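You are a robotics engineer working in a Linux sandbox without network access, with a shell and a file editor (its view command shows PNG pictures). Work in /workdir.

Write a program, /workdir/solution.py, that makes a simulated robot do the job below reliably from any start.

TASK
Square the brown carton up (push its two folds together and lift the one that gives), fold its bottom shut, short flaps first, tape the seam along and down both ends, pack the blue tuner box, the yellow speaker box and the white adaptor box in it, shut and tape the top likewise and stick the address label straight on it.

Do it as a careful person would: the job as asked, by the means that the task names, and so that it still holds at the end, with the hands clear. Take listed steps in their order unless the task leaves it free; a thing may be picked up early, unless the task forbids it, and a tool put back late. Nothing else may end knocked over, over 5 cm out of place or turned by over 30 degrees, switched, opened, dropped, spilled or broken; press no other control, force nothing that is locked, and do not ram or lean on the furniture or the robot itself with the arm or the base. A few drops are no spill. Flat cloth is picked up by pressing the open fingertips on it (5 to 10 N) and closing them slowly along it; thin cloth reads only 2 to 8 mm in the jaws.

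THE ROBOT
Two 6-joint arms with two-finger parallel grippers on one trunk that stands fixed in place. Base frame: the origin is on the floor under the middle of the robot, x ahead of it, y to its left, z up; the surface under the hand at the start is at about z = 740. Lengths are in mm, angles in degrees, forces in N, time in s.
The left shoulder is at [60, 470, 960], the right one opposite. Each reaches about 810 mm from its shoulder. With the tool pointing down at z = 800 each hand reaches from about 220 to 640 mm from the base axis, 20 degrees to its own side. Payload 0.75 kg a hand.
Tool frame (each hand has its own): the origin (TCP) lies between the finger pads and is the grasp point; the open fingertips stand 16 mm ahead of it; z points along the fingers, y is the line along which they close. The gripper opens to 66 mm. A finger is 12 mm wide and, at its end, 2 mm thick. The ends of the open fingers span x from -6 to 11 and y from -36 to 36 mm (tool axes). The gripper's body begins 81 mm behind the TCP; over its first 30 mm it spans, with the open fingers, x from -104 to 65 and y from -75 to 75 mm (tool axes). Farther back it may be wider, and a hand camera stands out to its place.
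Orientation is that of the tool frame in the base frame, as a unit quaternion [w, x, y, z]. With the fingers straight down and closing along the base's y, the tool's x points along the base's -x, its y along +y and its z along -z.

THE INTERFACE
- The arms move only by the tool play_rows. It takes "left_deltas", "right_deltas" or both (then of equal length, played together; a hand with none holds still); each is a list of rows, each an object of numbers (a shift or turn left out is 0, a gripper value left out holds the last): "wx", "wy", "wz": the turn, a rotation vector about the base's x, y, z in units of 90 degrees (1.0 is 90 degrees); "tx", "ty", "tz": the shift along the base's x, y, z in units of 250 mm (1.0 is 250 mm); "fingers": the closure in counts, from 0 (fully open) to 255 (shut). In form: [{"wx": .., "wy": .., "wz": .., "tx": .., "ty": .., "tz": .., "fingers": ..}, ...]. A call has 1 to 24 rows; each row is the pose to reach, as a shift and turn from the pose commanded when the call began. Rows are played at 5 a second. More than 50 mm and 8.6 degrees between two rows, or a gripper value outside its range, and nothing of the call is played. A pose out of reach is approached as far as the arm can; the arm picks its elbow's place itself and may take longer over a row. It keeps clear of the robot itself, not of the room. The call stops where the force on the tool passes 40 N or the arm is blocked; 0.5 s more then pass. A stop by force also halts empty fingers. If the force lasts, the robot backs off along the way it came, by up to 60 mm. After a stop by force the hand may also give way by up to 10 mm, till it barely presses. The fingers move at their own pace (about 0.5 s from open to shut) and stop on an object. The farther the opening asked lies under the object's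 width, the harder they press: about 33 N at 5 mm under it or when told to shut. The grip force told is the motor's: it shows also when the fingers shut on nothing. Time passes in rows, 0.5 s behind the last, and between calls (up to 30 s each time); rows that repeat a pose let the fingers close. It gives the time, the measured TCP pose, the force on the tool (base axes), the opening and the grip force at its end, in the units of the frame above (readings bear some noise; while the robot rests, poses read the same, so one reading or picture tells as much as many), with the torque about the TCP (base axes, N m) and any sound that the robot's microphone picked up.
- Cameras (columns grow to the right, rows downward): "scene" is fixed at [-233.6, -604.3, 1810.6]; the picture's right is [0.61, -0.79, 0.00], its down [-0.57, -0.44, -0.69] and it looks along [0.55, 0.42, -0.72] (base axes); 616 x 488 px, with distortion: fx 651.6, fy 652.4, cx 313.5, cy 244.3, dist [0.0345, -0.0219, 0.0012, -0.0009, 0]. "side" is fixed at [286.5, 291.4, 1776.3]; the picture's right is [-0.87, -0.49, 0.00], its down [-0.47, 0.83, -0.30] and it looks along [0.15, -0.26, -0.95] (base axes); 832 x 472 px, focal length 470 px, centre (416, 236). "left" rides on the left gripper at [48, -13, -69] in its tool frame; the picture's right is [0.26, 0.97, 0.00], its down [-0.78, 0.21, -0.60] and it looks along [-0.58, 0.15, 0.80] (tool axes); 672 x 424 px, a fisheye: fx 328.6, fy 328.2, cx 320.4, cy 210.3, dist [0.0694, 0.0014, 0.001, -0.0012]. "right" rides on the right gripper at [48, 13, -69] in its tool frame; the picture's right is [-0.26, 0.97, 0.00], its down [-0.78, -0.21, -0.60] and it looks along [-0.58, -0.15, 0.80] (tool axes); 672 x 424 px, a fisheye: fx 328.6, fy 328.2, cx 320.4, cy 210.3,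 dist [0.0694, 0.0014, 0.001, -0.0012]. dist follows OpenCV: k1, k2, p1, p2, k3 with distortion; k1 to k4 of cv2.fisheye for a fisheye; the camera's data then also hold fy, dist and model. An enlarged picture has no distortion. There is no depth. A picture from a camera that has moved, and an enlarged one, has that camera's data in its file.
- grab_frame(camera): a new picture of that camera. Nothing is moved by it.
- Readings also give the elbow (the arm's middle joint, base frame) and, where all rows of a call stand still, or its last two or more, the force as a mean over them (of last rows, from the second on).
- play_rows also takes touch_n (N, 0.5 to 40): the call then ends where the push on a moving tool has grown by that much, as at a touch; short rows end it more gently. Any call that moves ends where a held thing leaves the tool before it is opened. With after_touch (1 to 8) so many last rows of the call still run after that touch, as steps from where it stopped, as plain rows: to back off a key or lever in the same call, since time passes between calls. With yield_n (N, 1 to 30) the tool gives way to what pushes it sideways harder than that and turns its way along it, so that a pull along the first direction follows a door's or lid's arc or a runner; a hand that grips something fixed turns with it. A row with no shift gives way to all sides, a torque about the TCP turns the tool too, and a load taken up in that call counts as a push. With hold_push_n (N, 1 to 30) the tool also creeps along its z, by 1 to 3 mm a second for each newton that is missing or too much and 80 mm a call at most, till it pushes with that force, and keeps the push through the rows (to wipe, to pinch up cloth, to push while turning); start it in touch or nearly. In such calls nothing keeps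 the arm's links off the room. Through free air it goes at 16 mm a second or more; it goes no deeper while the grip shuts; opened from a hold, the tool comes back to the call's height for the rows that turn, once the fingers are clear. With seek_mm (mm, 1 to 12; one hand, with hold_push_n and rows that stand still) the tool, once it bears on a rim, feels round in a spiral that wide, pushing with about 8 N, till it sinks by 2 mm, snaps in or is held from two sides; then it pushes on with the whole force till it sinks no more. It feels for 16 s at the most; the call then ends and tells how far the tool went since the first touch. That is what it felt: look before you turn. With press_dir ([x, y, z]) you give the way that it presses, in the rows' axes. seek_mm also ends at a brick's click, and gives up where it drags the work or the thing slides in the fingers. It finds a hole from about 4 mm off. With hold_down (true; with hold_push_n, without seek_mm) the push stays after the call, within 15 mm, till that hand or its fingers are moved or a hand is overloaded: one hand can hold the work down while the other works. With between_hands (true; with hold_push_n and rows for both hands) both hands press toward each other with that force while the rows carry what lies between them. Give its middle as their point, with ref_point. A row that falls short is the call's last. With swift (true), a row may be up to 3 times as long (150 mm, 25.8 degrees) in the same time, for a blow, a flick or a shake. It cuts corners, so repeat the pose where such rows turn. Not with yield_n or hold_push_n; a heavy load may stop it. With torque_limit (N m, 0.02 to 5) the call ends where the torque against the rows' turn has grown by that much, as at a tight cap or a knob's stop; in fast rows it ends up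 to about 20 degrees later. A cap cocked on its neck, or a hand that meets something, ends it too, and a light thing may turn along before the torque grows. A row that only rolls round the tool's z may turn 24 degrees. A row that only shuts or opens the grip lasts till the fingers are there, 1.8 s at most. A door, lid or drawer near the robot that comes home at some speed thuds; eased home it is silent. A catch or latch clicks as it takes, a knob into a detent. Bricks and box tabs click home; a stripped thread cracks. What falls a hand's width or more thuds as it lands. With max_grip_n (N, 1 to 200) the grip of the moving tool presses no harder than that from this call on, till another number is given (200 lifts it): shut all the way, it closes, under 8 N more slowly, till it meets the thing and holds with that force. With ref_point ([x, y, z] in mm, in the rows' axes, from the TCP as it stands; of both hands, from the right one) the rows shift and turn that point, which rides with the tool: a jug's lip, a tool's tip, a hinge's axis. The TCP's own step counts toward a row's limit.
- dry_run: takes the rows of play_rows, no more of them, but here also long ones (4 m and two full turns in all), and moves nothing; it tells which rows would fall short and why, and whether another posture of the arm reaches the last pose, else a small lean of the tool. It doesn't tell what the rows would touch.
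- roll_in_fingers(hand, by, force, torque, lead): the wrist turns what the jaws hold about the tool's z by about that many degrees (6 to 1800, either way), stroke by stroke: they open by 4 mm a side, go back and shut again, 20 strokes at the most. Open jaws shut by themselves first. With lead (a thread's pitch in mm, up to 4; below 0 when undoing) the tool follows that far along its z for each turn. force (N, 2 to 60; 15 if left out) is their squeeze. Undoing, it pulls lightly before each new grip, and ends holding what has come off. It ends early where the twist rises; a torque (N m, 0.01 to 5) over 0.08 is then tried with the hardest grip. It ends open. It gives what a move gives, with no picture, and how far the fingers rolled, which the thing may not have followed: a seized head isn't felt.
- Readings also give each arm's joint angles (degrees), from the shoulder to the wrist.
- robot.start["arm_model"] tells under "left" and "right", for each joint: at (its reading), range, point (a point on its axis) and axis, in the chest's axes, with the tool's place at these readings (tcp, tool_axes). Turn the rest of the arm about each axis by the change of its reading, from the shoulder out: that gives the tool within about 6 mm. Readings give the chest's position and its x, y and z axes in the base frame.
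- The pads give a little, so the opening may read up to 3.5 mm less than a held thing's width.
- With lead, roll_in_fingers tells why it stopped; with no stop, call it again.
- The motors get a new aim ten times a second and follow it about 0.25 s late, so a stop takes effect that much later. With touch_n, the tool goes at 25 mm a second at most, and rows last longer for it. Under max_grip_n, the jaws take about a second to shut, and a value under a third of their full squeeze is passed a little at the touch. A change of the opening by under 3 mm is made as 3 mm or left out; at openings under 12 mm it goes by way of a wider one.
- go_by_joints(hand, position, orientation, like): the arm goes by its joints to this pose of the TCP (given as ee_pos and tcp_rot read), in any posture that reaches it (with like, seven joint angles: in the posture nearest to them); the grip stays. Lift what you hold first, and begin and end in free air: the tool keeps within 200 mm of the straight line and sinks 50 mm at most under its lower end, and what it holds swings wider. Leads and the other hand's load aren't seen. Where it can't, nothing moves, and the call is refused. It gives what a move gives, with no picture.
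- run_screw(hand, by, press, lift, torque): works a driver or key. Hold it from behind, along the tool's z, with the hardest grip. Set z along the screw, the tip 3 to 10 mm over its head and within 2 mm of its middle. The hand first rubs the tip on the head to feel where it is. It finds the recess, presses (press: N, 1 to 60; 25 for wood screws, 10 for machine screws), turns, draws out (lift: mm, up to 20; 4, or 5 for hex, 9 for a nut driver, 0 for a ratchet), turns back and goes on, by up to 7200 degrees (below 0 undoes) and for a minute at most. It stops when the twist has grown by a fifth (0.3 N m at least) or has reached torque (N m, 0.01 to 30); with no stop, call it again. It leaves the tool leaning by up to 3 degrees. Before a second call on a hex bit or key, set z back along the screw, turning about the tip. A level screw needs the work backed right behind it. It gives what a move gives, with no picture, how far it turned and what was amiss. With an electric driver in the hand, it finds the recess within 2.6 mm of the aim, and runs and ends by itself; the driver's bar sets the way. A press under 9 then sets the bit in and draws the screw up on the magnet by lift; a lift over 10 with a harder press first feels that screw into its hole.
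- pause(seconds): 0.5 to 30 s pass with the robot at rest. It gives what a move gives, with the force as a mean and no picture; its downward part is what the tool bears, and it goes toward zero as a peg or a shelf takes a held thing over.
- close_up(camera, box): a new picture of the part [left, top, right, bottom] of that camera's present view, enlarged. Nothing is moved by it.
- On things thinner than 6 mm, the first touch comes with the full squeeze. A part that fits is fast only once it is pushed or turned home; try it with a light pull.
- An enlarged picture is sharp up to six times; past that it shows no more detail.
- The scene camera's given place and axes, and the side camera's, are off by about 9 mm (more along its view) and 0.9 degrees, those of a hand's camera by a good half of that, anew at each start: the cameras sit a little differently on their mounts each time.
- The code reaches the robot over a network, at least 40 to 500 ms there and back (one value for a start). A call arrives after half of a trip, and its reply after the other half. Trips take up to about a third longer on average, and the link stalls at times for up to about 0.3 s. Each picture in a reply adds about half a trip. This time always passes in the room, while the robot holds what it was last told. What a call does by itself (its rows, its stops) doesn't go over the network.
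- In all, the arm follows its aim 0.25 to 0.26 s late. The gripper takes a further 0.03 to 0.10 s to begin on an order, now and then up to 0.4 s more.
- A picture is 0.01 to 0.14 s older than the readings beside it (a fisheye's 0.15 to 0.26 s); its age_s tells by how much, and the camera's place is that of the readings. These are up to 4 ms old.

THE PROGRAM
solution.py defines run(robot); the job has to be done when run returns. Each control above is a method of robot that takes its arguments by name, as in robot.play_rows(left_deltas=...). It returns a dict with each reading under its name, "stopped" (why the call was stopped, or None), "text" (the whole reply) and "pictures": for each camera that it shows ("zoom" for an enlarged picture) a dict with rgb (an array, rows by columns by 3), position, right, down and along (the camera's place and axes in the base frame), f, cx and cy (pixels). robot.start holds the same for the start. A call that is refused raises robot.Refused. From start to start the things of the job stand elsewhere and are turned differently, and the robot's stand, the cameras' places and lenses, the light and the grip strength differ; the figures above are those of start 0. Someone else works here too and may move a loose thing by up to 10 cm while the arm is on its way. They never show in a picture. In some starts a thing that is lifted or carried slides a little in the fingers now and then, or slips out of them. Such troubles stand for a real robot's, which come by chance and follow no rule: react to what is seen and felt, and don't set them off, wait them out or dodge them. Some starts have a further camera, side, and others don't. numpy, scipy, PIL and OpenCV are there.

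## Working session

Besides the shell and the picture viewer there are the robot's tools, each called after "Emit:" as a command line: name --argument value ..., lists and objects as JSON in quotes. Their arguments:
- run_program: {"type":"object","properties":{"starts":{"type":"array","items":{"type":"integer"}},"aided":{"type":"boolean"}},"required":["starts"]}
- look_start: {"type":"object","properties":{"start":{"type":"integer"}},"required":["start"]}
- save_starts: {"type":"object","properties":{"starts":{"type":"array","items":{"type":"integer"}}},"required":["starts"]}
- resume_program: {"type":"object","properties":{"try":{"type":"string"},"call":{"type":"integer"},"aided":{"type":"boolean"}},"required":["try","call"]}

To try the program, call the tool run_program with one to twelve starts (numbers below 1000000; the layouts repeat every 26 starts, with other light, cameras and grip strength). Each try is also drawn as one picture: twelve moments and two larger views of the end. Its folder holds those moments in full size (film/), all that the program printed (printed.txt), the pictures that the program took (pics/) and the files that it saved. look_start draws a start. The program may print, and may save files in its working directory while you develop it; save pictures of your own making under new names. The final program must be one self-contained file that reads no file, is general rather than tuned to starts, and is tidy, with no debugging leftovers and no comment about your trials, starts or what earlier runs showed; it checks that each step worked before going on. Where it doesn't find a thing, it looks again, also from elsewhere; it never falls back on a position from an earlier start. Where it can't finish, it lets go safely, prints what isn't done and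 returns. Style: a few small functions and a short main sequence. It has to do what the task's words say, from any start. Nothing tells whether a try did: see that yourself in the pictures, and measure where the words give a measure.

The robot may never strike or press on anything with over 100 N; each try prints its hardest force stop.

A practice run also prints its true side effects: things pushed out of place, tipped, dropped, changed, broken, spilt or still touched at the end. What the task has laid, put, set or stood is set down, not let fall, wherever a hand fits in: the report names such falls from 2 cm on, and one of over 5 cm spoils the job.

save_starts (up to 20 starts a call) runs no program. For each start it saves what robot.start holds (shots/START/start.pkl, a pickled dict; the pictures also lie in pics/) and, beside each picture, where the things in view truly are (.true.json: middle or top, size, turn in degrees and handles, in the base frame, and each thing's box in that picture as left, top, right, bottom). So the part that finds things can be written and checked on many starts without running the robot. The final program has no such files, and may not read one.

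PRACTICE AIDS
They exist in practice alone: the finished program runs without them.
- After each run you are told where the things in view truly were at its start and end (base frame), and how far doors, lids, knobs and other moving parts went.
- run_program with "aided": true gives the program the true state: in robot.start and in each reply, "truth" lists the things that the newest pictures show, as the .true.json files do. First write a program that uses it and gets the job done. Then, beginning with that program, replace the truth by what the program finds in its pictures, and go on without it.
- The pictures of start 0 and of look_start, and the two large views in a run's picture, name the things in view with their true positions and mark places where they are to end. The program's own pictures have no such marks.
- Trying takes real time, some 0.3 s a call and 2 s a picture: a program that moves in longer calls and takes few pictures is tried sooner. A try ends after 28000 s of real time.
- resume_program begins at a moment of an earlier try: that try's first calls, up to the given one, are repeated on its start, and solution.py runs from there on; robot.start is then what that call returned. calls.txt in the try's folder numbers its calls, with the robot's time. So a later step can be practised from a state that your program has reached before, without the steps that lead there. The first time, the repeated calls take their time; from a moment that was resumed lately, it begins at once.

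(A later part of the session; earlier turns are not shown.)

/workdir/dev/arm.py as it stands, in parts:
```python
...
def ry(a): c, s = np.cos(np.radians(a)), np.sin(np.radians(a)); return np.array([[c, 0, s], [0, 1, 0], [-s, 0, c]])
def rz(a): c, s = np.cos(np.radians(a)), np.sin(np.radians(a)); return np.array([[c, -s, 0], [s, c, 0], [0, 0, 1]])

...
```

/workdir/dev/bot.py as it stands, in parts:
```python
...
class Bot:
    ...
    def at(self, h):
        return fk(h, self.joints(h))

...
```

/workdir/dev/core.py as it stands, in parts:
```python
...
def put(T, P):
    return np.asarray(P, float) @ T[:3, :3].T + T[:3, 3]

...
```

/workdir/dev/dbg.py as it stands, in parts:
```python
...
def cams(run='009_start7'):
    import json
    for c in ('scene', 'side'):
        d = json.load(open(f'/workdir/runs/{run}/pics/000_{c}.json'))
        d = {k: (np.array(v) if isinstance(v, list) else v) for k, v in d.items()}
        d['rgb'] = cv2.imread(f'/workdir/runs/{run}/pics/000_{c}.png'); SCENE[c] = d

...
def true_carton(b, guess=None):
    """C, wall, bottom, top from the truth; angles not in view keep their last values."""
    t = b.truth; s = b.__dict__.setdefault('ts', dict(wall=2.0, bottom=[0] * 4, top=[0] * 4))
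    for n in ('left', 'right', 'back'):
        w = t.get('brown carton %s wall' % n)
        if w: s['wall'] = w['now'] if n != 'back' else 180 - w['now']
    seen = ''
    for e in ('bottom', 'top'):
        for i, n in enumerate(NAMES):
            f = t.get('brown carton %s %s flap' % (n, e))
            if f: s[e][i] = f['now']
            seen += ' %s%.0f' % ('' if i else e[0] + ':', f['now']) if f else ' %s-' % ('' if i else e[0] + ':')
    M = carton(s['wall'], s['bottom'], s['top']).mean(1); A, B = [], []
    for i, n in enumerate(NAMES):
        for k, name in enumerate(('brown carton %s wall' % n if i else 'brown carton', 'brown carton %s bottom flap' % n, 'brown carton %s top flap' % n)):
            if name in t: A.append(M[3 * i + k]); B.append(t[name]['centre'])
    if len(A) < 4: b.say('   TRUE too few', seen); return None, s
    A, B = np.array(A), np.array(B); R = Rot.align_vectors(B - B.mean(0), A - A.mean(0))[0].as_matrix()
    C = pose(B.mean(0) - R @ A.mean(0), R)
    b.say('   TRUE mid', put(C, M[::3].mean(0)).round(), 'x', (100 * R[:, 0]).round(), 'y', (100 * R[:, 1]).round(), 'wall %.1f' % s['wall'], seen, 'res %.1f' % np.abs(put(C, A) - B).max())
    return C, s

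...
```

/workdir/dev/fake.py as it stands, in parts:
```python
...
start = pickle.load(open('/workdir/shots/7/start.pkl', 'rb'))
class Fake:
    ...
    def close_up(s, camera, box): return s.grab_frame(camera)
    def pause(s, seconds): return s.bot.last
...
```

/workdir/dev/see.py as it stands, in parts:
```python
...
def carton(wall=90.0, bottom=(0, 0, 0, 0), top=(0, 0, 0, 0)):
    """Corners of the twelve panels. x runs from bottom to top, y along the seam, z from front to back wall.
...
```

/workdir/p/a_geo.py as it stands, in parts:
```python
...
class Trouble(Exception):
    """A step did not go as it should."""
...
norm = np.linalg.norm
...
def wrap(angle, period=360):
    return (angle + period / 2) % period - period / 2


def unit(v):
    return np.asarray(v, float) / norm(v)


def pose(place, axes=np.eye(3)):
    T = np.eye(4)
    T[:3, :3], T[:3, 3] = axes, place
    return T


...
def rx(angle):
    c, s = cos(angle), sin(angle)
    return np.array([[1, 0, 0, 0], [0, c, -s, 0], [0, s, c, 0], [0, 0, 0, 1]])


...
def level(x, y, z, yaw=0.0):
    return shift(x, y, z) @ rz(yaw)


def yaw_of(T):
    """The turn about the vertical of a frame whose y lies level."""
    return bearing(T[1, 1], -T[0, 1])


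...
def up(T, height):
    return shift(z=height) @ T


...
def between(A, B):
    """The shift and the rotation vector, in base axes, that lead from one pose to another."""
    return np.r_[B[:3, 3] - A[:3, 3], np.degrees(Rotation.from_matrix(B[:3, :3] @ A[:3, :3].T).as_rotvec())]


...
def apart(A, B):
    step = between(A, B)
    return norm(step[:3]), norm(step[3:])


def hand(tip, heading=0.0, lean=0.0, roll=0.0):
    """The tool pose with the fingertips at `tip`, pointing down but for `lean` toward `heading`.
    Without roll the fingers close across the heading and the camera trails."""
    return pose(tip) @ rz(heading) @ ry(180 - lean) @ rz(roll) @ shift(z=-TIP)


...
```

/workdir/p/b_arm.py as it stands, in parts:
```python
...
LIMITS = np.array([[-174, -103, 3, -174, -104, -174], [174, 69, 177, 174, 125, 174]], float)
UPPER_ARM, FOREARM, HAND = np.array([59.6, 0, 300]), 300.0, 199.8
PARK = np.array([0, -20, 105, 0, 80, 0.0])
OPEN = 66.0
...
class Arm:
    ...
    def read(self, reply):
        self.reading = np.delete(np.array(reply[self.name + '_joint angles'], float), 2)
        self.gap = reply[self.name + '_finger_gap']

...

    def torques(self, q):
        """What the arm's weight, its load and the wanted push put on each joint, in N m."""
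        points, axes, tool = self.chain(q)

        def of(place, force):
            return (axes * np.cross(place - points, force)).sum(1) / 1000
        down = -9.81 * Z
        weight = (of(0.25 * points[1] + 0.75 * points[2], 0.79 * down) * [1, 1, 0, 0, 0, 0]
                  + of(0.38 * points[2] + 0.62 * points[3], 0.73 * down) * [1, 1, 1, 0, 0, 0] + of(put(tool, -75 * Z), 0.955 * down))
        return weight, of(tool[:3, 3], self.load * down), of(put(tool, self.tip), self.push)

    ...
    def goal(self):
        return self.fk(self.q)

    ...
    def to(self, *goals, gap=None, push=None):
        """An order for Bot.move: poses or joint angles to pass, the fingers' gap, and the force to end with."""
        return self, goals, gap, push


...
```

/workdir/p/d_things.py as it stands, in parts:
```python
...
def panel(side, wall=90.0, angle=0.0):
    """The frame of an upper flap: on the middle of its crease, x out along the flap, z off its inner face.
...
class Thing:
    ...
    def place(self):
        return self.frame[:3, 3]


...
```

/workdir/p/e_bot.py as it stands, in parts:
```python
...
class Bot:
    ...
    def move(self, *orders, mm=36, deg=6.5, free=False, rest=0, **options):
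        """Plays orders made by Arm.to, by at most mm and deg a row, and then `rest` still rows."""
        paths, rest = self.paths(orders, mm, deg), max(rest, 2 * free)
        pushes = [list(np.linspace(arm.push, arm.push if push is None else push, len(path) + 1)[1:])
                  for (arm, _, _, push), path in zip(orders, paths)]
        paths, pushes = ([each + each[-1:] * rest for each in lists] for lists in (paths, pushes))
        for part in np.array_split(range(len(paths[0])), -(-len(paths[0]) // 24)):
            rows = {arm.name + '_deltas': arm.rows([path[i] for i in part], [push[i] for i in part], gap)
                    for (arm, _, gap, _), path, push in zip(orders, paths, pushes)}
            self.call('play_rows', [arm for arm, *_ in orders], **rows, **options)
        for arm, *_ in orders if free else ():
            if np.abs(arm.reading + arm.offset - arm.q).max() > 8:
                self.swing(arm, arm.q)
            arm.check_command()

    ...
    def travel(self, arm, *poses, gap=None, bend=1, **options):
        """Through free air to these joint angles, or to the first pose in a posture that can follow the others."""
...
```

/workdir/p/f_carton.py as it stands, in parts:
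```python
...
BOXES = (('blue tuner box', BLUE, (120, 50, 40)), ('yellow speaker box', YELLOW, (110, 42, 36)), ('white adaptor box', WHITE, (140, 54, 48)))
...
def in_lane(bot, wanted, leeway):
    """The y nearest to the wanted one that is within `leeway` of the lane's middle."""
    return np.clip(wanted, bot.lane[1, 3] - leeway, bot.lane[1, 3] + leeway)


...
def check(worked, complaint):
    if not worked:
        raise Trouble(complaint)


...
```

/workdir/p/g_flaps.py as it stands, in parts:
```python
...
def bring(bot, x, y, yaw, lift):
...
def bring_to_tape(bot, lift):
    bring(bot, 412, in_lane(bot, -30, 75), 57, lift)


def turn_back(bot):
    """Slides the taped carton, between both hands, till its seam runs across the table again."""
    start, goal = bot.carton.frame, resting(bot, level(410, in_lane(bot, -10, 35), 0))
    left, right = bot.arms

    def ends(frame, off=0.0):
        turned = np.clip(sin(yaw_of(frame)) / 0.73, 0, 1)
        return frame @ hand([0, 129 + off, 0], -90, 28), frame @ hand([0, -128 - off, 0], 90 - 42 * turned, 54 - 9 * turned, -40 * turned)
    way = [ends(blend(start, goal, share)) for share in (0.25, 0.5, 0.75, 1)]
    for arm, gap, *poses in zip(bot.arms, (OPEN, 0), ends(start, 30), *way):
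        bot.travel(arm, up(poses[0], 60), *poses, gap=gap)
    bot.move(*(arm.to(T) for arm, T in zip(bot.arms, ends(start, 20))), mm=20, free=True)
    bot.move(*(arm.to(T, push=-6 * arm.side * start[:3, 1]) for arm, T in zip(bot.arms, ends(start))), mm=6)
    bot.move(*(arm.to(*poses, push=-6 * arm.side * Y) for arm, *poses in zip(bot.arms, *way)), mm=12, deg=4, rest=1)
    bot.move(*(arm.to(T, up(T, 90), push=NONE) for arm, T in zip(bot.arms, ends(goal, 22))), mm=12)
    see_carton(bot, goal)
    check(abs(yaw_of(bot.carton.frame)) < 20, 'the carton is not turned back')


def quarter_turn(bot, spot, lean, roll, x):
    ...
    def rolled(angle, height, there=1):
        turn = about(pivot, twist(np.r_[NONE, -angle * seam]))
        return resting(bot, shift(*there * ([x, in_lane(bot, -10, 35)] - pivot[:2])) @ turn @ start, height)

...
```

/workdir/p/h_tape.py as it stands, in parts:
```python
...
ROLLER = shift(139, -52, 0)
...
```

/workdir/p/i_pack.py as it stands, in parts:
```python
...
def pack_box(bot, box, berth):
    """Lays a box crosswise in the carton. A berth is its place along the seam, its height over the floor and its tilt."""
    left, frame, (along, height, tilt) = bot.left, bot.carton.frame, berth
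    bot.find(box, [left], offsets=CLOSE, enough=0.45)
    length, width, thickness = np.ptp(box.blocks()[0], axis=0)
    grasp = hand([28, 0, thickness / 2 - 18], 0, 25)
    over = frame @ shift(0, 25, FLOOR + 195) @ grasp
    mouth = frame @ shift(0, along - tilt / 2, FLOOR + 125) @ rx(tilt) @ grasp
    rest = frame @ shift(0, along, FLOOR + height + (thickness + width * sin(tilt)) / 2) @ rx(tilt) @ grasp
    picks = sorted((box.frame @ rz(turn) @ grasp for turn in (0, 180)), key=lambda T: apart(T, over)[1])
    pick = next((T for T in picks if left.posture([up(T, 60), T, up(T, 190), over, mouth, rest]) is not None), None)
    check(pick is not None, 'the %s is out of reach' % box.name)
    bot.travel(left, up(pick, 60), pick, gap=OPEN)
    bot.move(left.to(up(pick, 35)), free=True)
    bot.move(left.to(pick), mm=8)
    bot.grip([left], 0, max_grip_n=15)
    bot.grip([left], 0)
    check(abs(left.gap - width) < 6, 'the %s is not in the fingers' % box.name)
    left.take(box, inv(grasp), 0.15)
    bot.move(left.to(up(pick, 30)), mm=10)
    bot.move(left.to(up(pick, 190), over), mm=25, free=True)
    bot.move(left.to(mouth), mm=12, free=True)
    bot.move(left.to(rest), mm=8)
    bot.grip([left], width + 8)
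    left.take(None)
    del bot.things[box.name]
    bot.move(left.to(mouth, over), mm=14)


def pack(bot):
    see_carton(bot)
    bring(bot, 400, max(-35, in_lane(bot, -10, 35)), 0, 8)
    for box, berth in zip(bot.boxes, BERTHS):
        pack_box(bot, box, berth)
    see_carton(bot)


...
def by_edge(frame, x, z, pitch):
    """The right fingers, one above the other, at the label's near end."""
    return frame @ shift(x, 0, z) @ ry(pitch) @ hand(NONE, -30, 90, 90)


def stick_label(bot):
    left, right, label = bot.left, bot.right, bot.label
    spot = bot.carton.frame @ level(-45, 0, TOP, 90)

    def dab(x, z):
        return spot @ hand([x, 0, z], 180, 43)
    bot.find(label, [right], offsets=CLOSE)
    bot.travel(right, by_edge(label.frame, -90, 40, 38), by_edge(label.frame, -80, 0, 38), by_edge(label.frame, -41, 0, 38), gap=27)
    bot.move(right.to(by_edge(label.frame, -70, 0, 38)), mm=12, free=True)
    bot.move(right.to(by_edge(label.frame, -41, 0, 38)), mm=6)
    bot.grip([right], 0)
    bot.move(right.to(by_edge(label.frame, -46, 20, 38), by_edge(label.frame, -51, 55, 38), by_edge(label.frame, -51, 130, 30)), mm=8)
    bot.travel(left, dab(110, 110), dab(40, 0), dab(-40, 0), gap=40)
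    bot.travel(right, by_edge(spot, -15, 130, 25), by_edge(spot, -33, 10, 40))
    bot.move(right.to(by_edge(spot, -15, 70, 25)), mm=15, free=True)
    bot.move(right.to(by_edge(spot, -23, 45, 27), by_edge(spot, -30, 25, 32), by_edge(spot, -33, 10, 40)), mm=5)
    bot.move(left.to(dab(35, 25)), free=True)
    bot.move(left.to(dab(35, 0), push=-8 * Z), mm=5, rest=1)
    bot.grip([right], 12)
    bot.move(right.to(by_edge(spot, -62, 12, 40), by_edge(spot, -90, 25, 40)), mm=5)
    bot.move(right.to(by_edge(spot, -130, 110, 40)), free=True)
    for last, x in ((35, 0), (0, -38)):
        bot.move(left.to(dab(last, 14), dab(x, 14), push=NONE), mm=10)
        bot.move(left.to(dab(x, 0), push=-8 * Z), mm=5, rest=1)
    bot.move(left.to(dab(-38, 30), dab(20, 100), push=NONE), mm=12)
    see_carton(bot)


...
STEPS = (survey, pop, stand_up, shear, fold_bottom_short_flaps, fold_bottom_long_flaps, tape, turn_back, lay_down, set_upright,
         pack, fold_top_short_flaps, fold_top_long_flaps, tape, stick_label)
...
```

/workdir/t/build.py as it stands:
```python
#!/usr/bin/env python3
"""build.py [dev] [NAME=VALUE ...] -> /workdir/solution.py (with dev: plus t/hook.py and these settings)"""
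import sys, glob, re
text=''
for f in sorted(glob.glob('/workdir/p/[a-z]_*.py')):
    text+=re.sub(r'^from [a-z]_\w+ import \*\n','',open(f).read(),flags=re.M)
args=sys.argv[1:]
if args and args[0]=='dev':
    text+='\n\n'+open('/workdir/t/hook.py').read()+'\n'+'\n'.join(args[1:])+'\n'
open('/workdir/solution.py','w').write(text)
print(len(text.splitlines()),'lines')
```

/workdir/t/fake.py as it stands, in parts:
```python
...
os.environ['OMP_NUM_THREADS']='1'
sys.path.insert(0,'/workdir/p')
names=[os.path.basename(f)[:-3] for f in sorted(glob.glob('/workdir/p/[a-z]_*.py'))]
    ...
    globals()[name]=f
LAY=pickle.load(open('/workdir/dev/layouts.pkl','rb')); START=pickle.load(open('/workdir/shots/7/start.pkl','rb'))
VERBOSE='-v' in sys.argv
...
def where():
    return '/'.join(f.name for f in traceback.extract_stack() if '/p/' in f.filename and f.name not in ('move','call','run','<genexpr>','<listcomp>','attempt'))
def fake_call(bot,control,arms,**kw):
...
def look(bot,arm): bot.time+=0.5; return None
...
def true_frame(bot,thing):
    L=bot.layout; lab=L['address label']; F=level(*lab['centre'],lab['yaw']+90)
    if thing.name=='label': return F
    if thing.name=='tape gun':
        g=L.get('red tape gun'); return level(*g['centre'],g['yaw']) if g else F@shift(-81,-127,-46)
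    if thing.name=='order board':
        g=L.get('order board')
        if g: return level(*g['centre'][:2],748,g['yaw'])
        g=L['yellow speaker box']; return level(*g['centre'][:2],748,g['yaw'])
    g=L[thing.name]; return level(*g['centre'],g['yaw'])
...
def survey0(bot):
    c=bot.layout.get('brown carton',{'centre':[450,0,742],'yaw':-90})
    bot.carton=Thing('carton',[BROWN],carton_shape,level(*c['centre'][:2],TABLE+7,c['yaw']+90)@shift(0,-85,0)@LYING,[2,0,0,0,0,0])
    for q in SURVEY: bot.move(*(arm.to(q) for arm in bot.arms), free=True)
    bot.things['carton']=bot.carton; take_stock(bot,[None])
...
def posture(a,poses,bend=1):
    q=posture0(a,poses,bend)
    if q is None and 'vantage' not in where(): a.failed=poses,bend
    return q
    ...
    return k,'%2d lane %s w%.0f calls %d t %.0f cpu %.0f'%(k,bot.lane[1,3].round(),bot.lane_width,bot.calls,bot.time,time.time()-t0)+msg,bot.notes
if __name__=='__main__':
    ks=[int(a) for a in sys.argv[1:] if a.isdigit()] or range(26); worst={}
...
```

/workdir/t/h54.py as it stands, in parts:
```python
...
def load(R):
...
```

```bash
cd /workdir; cat > /tmp/a.py <<'EOF'
import sys,pickle; sys.path.insert(0,'/workdir/p')
from f_carton import *
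L=pickle.load(open('/workdir/dev/layouts.pkl','rb')); sh=np.array([60,470,960.])
for k,l in L.items():
    s=''
    for n,c,size in BOXES:
        t=l[n]; F=level(*t['centre'],t['yaw']); g=hand([28,0,size[2]/2-18],0,25)
        d=[norm(put(F@rz(a)@g,-HAND*Z)-sh) for a in (0,180)]
        s+=' %s (%d,%d,%d) %d/%d'%(n[0],*t['centre'][:2],t['yaw'],*d)
    if max(l[n]['centre'][0] for n,_,_ in BOXES)>570: print(k,s)
EOF
python3 /tmp/a.py
```

```text
1  b (572,380,-86) 508/538 y (477,380,-90) 417/444 w (377,380,-93) 321/349
2  b (584,369,-91) 526/548 y (490,377,-94) 435/453 w (390,385,-98) 339/353
4  b (468,311,90) 464/419 y (563,305,87) 549/516 w (663,298,83) 640/620
6  b (653,377,-87) 590/616 y (558,377,-90) 498/522 w (458,378,-93) 402/424
9  b (646,381,-87) 583/608 y (551,382,-90) 491/513 w (451,383,-94) 396/415
10  b (576,454,-94) 522/517 y (482,466,-97) 433/419 w (383,479,-100) 341/316
11  b (486,403,94) 449/421 y (581,404,91) 537/519 w (681,405,88) 632/623
12  b (596,368,-76) 522/575 y (503,352,-79) 434/489 w (404,334,-83) 344/404
14  b (583,354,-85) 520/558 y (488,352,-88) 429/466 w (388,350,-92) 335/374
15  b (584,227,-91) 554/606 y (490,234,-94) 467/520 w (390,242,-97) 376/434
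16  b (580,267,-86) 534/588 y (485,267,-89) 446/502 w (385,266,-93) 357/418
22  b (595,287,-93) 551/586 y (501,299,-97) 461/492 w (401,311,-100) 365/397
23  b (584,332,-96) 535/555 y (491,348,-99) 444/459 w (392,365,-103) 349/359
24  b (572,330,-87) 514/554 y (477,330,-90) 423/464 w (377,330,-93) 329/374
25  b (572,330,-86) 513/555 y (477,330,-90) 423/464 w (377,330,-93) 329/374
```

Emit:
look_start --start 11

```text
time: 0.0
left_ee_pos: [340.2, 370.3, 1018.5]
left_tcp_rot: [-0.004, 0.0, 1.0, 0.002]
left_force: [1.0, 0.2, -0.4]
left_ft_torque: [0.03, -0.05, 0.01]
left_finger_gap: 66.0
left_grip_force: 0.0
left_joint angles: [19.6, -10.6, 0.0, 109.7, -0.1, 81.5, 19.6]
left_elbow: [63.1, 468.9, 1266.0]
right_ee_pos: [285.9, -47.0, 1049.1]
right_tcp_rot: [-0.003, -0.001, 1.0, -0.006]
right_force: [-0.4, -0.4, 0.5]
right_ft_torque: [0.05, -0.01, 0.0]
right_finger_gap: 66.0
right_grip_force: 0.1
right_joint angles: [61.9, 26.2, 0.0, 55.0, 0.0, 99.6, 61.7]
right_elbow: [148.0, -306.0, 1203.0]
chest position: [0.2, 0.0, 960.1]
chest axes: [[1.0, 0.0004, 0.0], [-0.0004, 1.0, 0.0], [0.0, 0.0, 1.0]]
pictures: runs/055_start11/pics/000_scene.png, runs/055_start11/pics/000_right.png, runs/055_start11/pics/000_left.png, runs/055_start11/pics/000_side.png
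```

View /workdir/runs/055_start11/pics/000_side.png

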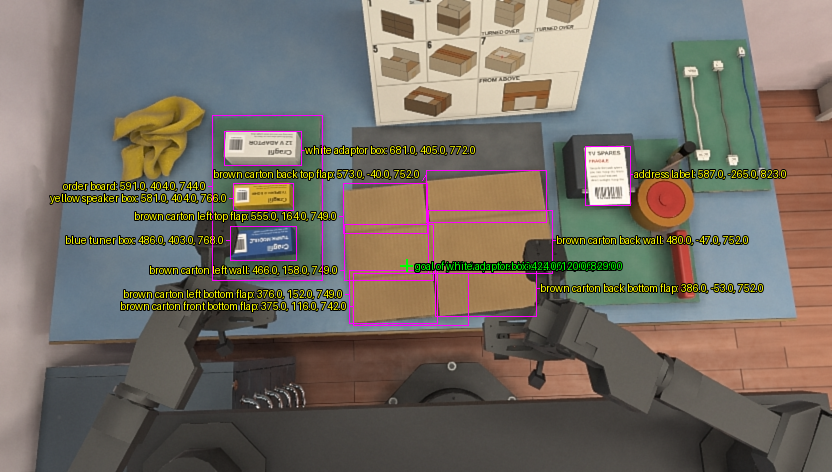

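View /workdir/shots/23/pics/000_scene.png

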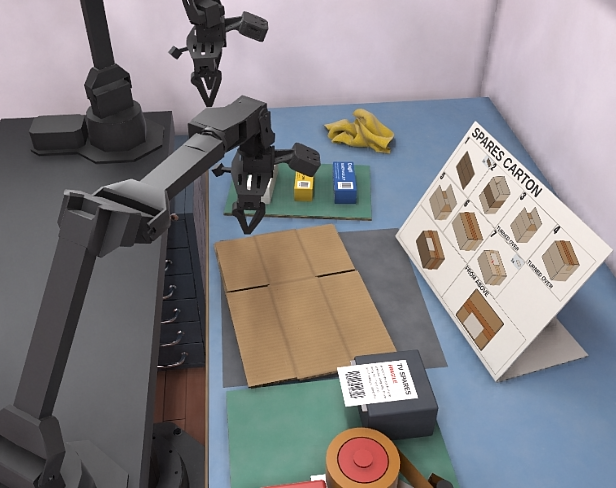

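```bash
cd /workdir; python3 - <<'EOF'
s=open('p/i_pack.py').read()
s=s.replace("""    picks = sorted((box.frame @ rz(turn) @ grasp for turn in (0, 180)), key=lambda T: apart(T, over)[1])
    pick = next((T for T in picks if left.posture([up(T, 60), T, up(T, 190), over, mouth, rest]) is not None), None)
    check(pick is not None, 'the %s is out of reach' % box.name)
    bot.travel(left, up(pick, 60), pick, gap=OPEN)
""","""    picks = sorted((box.frame @ rz(turn) @ grasp for turn in (0, 180)), key=lambda T: apart(T, over)[1])
    pick = left.easiest([up(T @ rx(skew), 65), T @ rx(skew)] for skew in (0, 6, -6, 12, -12, 18, -18, 24, -24) for T in picks)[1]
    bot.travel(left, up(pick, 65), pick, gap=OPEN)
""")
s=s.replace("""    bot.move(left.to(up(pick, 30)), mm=10)
    bot.move(left.to(up(pick, 190), over), mm=25, free=True)
""","""    bot.move(left.to(up(pick, 65)), mm=10)
    bot.travel(left, over, mouth, rest, mm=25)
""")
open('p/i_pack.py','w').write(s)
s=open('p/b_arm.py').read()
s=s.replace('''    def torques(self, q):''','''    def easiest(self, plans):
        """The first of these lists of poses that the arm can follow without stretching out."""
        for poses in plans:
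            if self.posture(poses) is not None and max(norm(put(T, -HAND * Z) - self.shoulder) for T in poses) < REACH:
                return poses
        raise Trouble('a pose is out of reach')

    def torques(self, q):''')
s=s.replace("UPPER_ARM, FOREARM, HAND = np.array([59.6, 0, 300]), 300.0, 199.8","UPPER_ARM, FOREARM, HAND, REACH = np.array([59.6, 0, 300]), 300.0, 199.8, 592.0")
open('p/b_arm.py','w').write(s)
EOF
python3 t/fake.py 2>&1 | cut -c1-200 | tail -150
```

```text
 0 lane -98.0 w460 calls 404 t 1224 cpu 6
 1 lane 40.0 w460 calls 383 t 1160 cpu 5
 2 lane 45.0 w443 calls 391 t 1183 cpu 5
 3 lane -42.0 w455 calls 393 t 1184 cpu 5
 4 lane -45.0 w490 calls 394 t 1199 cpu 5
 5 lane -94.0 w483 calls 404 t 1224 cpu 5
 6 lane 45.0 w444 calls 391 t 1185 cpu 5
 7 lane -33.0 w482 calls 392 t 1184 cpu 6
 8 lane 61.0 w454 calls 389 t 1178 cpu 6
 9 lane 58.0 w431 calls 372 t 1134 cpu 6 FAIL stick_label:64/move:62/paths:56/lines:53: a pose is out of reach;
10 lane 117.0 w476 calls 88 t 277 cpu 1 FAIL fold_bottom_long_flaps:163/bring_to_tape:34/bring:29/carry:19/move:62/paths:56/lines:53: a pose is out of reach;
11 lane 51.0 w482 calls 394 t 1195 cpu 6
12 lane 2.0 w457 calls 389 t 1176 cpu 5
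13 lane -25.0 w504 calls 394 t 1186 cpu 6
14 lane 1.0 w482 calls 390 t 1179 cpu 6
15 lane -108.0 w465 calls 407 t 1247 cpu 6
16 lane -83.0 w480 calls 256 t 793 cpu 4 FAIL pack:42/pack_box:29/travel:112: a pose is out of reach;
17 lane -118.0 w443 calls 403 t 1225 cpu 6
18 lane 47.0 w458 calls 391 t 1186 cpu 6
19 lane 105.0 w474 calls 388 t 1194 cpu 6
20 lane 52.0 w484 calls 391 t 1182 cpu 6
21 lane -52.0 w452 calls 395 t 1192 cpu 6
22 lane -38.0 w456 calls 392 t 1182 cpu 5
23 lane 4.0 w466 calls 390 t 1180 cpu 5
24 lane -10.0 w460 calls 384 t 1159 cpu 5
25 lane -10.0 w460 calls 384 t 1159 cpu 5
pop/press_folds                                              l order board          worst -4 (8) in 14
pop/press_folds                                              r label                worst -5 (0) in 1
pop/press_folds/squeeze                                      r label                worst -5 (0) in 1
pop/open_out/arc                                             l white adaptor box    worst -7 (3) in 13
stand_up                                                     r carton               worst -1 (21) in 13
stand_up/grip                                                r carton               worst -1 (21) in 13
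shear                                                        r carton               worst -14 (19) in 18
shear/grip                                                   r carton               worst -1 (0) in 16
fold_bottom_short_flaps/fold_pair                            l carton               worst -20 (5) in 26
fold_bottom_short_flaps/fold_pair                            r carton               worst -20 (17) in 26
fold_bottom_short_flaps/crease                               l carton               worst -11 (1) in 26
fold_bottom_short_flaps/crease                               r carton               worst -11 (1) in 26
fold_bottom_short_flaps/crease/grip                          l carton               worst -11 (1) in 26
fold_bottom_short_flaps/crease/grip                          r carton               worst -11 (1) in 26
fold_bottom_long_flaps/fold_pair                             l carton               worst -22 (15) in 25
fold_bottom_long_flaps/fold_pair                             r carton               worst -22 (8) in 25
tape/take_gun                                                r tape gun             worst -6 (13) in 25
tape/take_gun/grip                                           r tape gun             worst -21 (3) in 25
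tape/take_gun                                                r feeder               worst -8 (21) in 16
tape/take_gun                                                r table                worst -16 (21) in 25
tape/take_gun                                                r body                 worst -26 (0) in 25
tape/take_gun/bend_over/travel                               r body                 worst -10 (0) in 25
tape/take_gun/bend_over                                      r q5                   worst -10 (16) in 25
tape/tape_first_end/roll                                     r card                 worst -9 (0) in 25
tape/tape_first_end/roll                                     r carton               worst -41 (15) in 25
tape/tape_top/roll                                           r carton               worst -8 (15) in 25
tape/tape_last_end/roll                                      r carton               worst -34 (19) in 25
tape/lay_gun                                                 r carton               worst -3 (8) in 25
tape/lay_gun/travel/bend_over                                r q5                   worst -10 (13) in 25
tape/lay_gun/travel                                          r body                 worst -26 (0) in 25
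tape/lay_gun                                                 r card                 worst -85 (11) in 24
tape/lay_gun                                                 r feeder               worst -9 (4) in 16
tape/lay_gun                                                 r table                worst -23 (1) in 25
tape/lay_gun/grip                                            r feeder               worst -9 (4) in 16
tape/lay_gun/grip                                            r table                worst -23 (1) in 25
tape/lay_gun                                                 r tape gun             worst -7 (13) in 25
lay_down/quarter_turn/travel/bend_over                       l q5                   worst -10 (14) in 25
lay_down/quarter_turn                                        l white adaptor box    worst -12 (17) in 10
lay_down/quarter_turn/see_carton/look_at/travel/bend_over    l q5                   worst -10 (11) in 25
set_upright/quarter_turn/travel/bend_over                    l q5                   worst -10 (14) in 25
set_upright/quarter_turn                                     l white adaptor box    worst -28 (3) in 9
set_upright/quarter_turn/see_carton/look_at/travel/bend_over l q5                   worst -10 (11) in 25
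pack/pack_box                                                l blue tuner box       worst -1 (6) in 20
pack/pack_box/grip                                           l blue tuner box       worst -20 (6) in 25
pack/pack_box                                                l order board          worst -9 (20) in 25
pack/pack_box                                                l carton               worst -10 (18) in 25
pack/pack_box/grip                                           l carton               worst -10 (18) in 25
pack/pack_box/grip                                           l yellow speaker box   worst -20 (20) in 25
pack/pack_box                                                l table                worst -6 (18) in 25
pack/pack_box/travel                                         l carton               worst -1 (21) in 4
pack/pack_box                                                l white adaptor box    worst -5 (20) in 25
pack/pack_box/grip                                           l white adaptor box    worst -20 (11) in 25
pack/pack_box                                                l moment               worst -4 (0) in 19
pack/pack_box/grip                                           l table                worst -6 (18) in 24
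pack/pack_box/grip                                           l moment               worst -4 (0) in 16
fold_top_short_flaps/fold_pair                               l carton               worst -17 (20) in 24
fold_top_short_flaps/fold_pair                               r carton               worst -20 (8) in 24
fold_top_short_flaps/crease                                  r carton               worst -11 (0) in 24
fold_top_short_flaps/crease/grip                             r carton               worst -11 (0) in 24
fold_top_long_flaps                                          r carton               worst -21 (9) in 24
fold_top_long_flaps                                          l carton               worst -22 (0) in 24
stick_label/grip                                             r label                worst -6 (22) in 24
stick_label                                                  r carton               worst -12 (8) in 24
stick_label/grip                                             r carton               worst -12 (6) in 24
pop/press_folds                                              l white adaptor box    worst -7 (3) in 8
stand_up/travel                                              l body                 worst -2 (12) in 3
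shear                                                        l carton               worst -14 (10) in 13
shear/grip                                                   l carton               worst -1 (2) in 13
turn_back                                                    r carton               worst -6 (18) in 9
pack/pack_box/travel                                         l card                 worst -80 (11) in 10
pack/pack_box                                                l card                 worst -84 (11) in 10
pack/pack_box/grip                                           l card                 worst -83 (11) in 10
set_upright/quarter_turn                                     l yellow speaker box   worst -5 (3) in 4
stand_up/travel                                              r body                 worst -6 (22) in 8
set_upright/quarter_turn                                     l blue tuner box       worst -8 (4) in 1
pack/pack_box/travel                                         l moment               worst -3 (4) in 3
tape/take_gun                                                r card                 worst -17 (5) in 2
tape/lay_gun/grip                                            r card                 worst -17 (5) in 2
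pack/pack_box                                                l q5                   worst -2 (20) in 2
pack/pack_box/grip                                           l q5                   worst -2 (20) in 2
tape/tape_first_end/roll                                     r moment               worst -6 (19) in 3
stand_up                                                     l q5                   worst -1 (10) in 1
lay_down/quarter_turn                                        r label                worst -5 (18) in 1
tape/tape_first_end/travel                                   r moment               worst -3 (19) in 1
tape/tape_last_end/roll                                      r moment               worst -7 (19) in 1
tape/lay_gun                                                 r moment               worst -7 (19) in 1
stand_up                                                     r body                 worst -2 (22) in 1
pop/drag_flat                                                r label                worst -4 (23) in 1
```

```bash
cd /workdir; python3 - <<'EOF'
s=open('p/g_flaps.py').read()
s=s.replace("bring(bot, 412, in_lane(bot, -30, 75), 57, lift)","bring(bot, 400, in_lane(bot, -30, 85), 57, lift)")
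s=s.replace("level(410, in_lane(bot, -10, 35), 0))","level(410, in_lane(bot, -30, 10), 0))")
s=s.replace("([x, in_lane(bot, -10, 35)] - pivot[:2])","([x, bot.lane[1, 3] - 12] - pivot[:2])")
open('p/g_flaps.py','w').write(s)
s=open('p/i_pack.py').read()
s=s.replace("bring(bot, 400, max(-35, in_lane(bot, -10, 35)), 0, 8)","bring(bot, 395, max(-15, in_lane(bot, -10, 60)), 0, 8)")
s=s.replace("by_edge(label.frame, -51, 55, 38), by_edge(label.frame, -51, 130, 30)), mm=8)","by_edge(label.frame, -51, 55, 38), by_edge(label.frame, -90, 110, 30)), mm=8)")
open('p/i_pack.py','w').write(s)
EOF
cat > t/hook.py <<'EOF'
# ================================================================ development hook
import glob, os, pickle, traceback, time
np.set_printoptions(precision=1, suppress=True, linewidth=250)
FIRST, LAST, GUN_TRUTH, PEEK, SAVE = 0, 99, True, True, True
G = globals()


def say(*a):
    with open('log.txt', 'a') as f:
        print(*a, file=f)


def ints(v):
    return '[' + ' '.join('%d' % round(x) for x in v) + ']'


def where():
    names = [f.name for f in traceback.extract_stack() if f.filename == where.__code__.co_filename and f.lineno < where.__code__.co_firstlineno - 20]
    return '/'.join([n for n in names if n not in ('move', 'call', 'run', '<genexpr>', '<listcomp>', 'attempt', 'find', 'look_at')][-2:])


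class Spy:
    def __init__(self, robot):
        self.robot, self.Refused, self.start, self.calls, self.truth, self.time = robot, robot.Refused, robot.start, 0, {}, 0

    def __getattr__(self, name):
        def f(**kw):
            self.calls += 1
            r = getattr(self.robot, name)(**kw)
            self.time = r.get('time', self.time)
            if r.get('pictures'):
                self.truth.update({t['name']: t for t in r.get('truth', [])})
            else:
                self.truth, self.reply = {}, r
            return r
        return f


call0 = Bot.call
def call(bot, control, arms, **kw):
    n, goals, note = len(bot.heard), [(a.goal(), a.push) for a in arms], ''
    try:
        call0(bot, control, arms, **kw)
    except Trouble as e:
        note = 'STOP ' + str(e)[:90]
        raise
    finally:
        for a, (T, push) in zip(arms, goals):
            e = between(T, a.at())
            say('  #%d t%.0f %s %s%s tip%s e%s%s gap%.1f q%s%s %s %s' % (bot.robot.calls, bot.robot.time, where(), a.name[0], '' if control == 'play_rows' else ' ' + control,
                ints(put(a.at(), TIP * Z)), ints(e[:3]), ints(e[3:]), a.gap, ints(a.reading + a.offset), ' P' + ints(push) if np.any(push) else '', ','.join(h for h in bot.heard[n:] if h), note))
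Bot.call = call


def carton_truth(bot):
    t, c = bot.robot.truth, bot.carton
    P = np.array([v['centre'] for n, v in t.items() if n.startswith('brown carton') and 'centre' in v and ('wall' in n or n == 'brown carton')] +
                 [v['pivot'] for n, v in t.items() if 'flap' in n])
    s = ' wall %s' % ([round(v['now'] if 'back' not in n else 180 - v['now']) for n, v in t.items() if 'wall' in n][:1])
    for e in ('bottom', 'top'):
        s += ' ' + e[0] + ':' + ' '.join('%.0f' % t[k]['now'] if k in t else '-' for n in ('front', 'left', 'back', 'right') for k in ['brown carton %s %s flap' % (n, e)])
    if len(P) < 4:
        return s
    M = put(c.frame, [panel(i, c.angles[0])[:3, 3] * [1, 1, z] for i in range(4) for z in (1, 0, -1)])
    near = M[norm(P[:, None] - M, axis=2).argmin(1)]
    R = Rotation.align_vectors(P - P.mean(0), near - near.mean(0))[0]
    d = R.apply(c.place() - near.mean(0)) + P.mean(0) - c.place()
    return 'true-est %s rot %s res %.0f' % (ints(d), np.degrees(R.as_rotvec()), np.abs(R.apply(near - near.mean(0)) + P.mean(0) - P).max()) + s


def thing_truth(bot, thing):
    if thing.name == 'carton':
        return carton_truth(bot)
    for n, v in bot.robot.truth.items():
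        if thing.name in n and 'feeder' not in n and 'centre' in v:
            return 'true-est %s yaw %.1f tilt %s' % (ints(v['centre'] - thing.place()), wrap(v['yaw'] + 90 * (thing.name == 'label') - yaw_of(thing.frame), 180), v['tilt'])
    return ''


def slim(view):
    return dict(arm=view.arm.name, lens=view.lens, frame=view.frame, rgb=view.rgb.round().astype(np.uint8), clear=view.clear > 0.5, cast=view.arm.cast, reading=view.reading)


class Keeper(pickle.Pickler):
    def persistent_id(self, o):
        if isinstance(o, Spy):
            return 'robot'
        if callable(o) and G.get(getattr(o, '__name__', '')) is o and getattr(o, '__module__', '') == Spy.__module__:
            return o.__name__


def keep(name, what):
    with open(name, 'wb') as f:
        Keeper(f).dump(what)


def fetch(name, robot=None):
    u = type('U', (pickle.Unpickler,), {'persistent_load': lambda s, n: robot if n == 'robot' else G[n]})
    return u(open(name, 'rb')).load()


locate0 = locate
def locate(thing, views, span, turns, cell, *a, **k):
    r = locate0(thing, views, span, turns, cell, *a, **k)
    SHARES.append('%.2f' % r[2])
    LOCATED[:] = views
    return r
SHARES, LOCATED = [], []

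find0 = Bot.find
def find(bot, thing, arms, *a, **k):
    before, t = copy.deepcopy(thing), time.process_time()
    SHARES.clear()
    try:
        return find0(bot, thing, arms, *a, **k)
    finally:
        e = between(before.frame, thing.frame)
        say('FIND #%d %s %s at %s yaw %.1f moved %s%s %s found %s cpu %.1f | %s' % (bot.robot.calls, where(), thing.name, ints(thing.place()), yaw_of(thing.frame), ints(e[:3]), ints(e[3:]),
            ints(thing.angles), ' '.join(SHARES), time.process_time() - t, thing_truth(bot, thing)))
        if SAVE and len(LOCATED) < 5:
            keep('find_%03d.pkl' % bot.robot.calls, dict(before=before, after=thing, views=[slim(v) for v in LOCATED], options=k, truth=bot.robot.truth, where=where()))
Bot.find = find


def gun_truth(bot):
    g = bot.robot.truth.get('red tape gun')
    if not g:
        return None
    I = inv(bot.right.at())
    c, k = put(I, g['centre']), put(I, g['handles'][0])
    turn = lambda x: rz(x[1]) @ ry(-x[0]) @ rx(180)
    x = least_squares(lambda x: put(turn(x), unit([93.5, 17, 0])) - unit(c - k), [0, 0]).x
    T = pose(c) @ turn(x)
    say('GUN #%d %s tcp in gun %s droop %.1f twist %.1f roller %s (est %s)' % (bot.robot.calls, where(), inv(T)[:3, 3], *x, (T @ ROLLER)[:3, 3], (bot.right.grasp @ ROLLER)[:3, 3]))
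    return T


see_gun0 = see_gun_in_hand
def see_gun_in_hand(bot, *a, **k):
    before = bot.right.grasp
    see_gun0(bot, *a, **k)
    view = bot.look(bot.right)
    T = gun_truth(bot)
    if SAVE:
        keep('gun_%03d.pkl' % bot.robot.calls, dict(view=slim(view), before=before, true=T, mount=bot.right.mount, gap=bot.right.gap, where=where()))
    if GUN_TRUTH and T is not None:
        bot.right.grasp = T


def peek(bot, p=None, mm=280):
    for cam in ('scene',):
        c = bot.cams[cam]
        v = np.array([c['right'], c['down'], c['along']]) @ ((bot.carton.place() if p is None else p) - c['position'])
        u, r = v[:2] / v[2] * c['f'] + [c['cx'], c['cy']], mm * c['f'] / v[2]
        h, w = c['shape'][:2]
        box = np.clip([u[0] - r, u[1] - .75 * r, u[0] + r, u[1] + .75 * r], 0, [w, h, w, h]).round().astype(int).tolist()
        try:
            rgb = bot.robot.close_up(camera=cam, box=box)['pictures']['zoom']['rgb']
            cv2.imwrite('peek_%03d.jpg' % bot.robot.calls, rgb[..., ::-1])
        except bot.robot.Refused:
            pass
    say('PEEK #%d %s %s' % (bot.robot.calls, where(), carton_truth(bot)))


def resumed(robot):
    s = robot.start
    if s['time'] < 1:
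        return Bot(robot), 0
    mine = np.r_[s['time'] / 5, s['left_joint angles'], s['right_joint angles']]
    known = [(np.abs(mine - np.array(l.split()[2:], float)).sum(), -os.path.getmtime(f), os.path.dirname(f), l.split()[0]) for f in glob.glob('/workdir/runs/*/steps.txt') for l in open(f)]
    off, _, folder, i = min(known)
    bot, robot.calls = fetch('%s/step_%s.pkl' % (folder, i), robot)
    say('RESUMED', folder, i, 'off %.2f' % off)
    return bot, int(i)


def run(robot):
    robot = Spy(robot)
    bot, first = resumed(robot)
    if not first:
        bot.cams = {n: dict({k: np.array(v) for k, v in p.items() if k != 'rgb'}, shape=p['rgb'].shape) for n, p in robot.start['pictures'].items()}
    for i, step in list(enumerate(STEPS))[first:LAST + 1]:
        say('== %d %s from call %d t %.0f' % (i, step.__name__, robot.calls, robot.time))
        try:
            G.get('attempt', lambda bot, step: step(bot))(bot, step)
        except Exception as e:
            say('FAILED', i, step.__name__, repr(e)[:200], '/'.join('%s:%d' % (f.name, f.lineno) for f in traceback.extract_tb(e.__traceback__)[1:]))
            print('failed in', step.__name__, repr(e)[:100])
            if hasattr(bot, 'carton'):
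                peek(bot)
            return
        if PEEK:
            peek(bot)
        r = robot.pause(seconds=0.5)
        keep('step_%d.pkl' % (i + 1), (bot, robot.calls))
        with open('steps.txt', 'a') as f:
            print(i + 1, robot.calls, r['time'] / 5, *r['left_joint angles'], *r['right_joint angles'], file=f)
    say('DONE t %.0f' % robot.time)
EOF
python3 t/fake.py -q 2>&1 | grep FAIL | cut -c1-200; t/build.py dev LAST=5; cd /tmp && python3 -c "
import sys; sys.path.insert(0,'/workdir'); import solution"
```

```text
 9 lane 58.0 w431 calls 383 t 1162 cpu 5 FAIL stick_label:64/move:62/paths:56/lines:53: a pose is out of reach;
1605 lines
```

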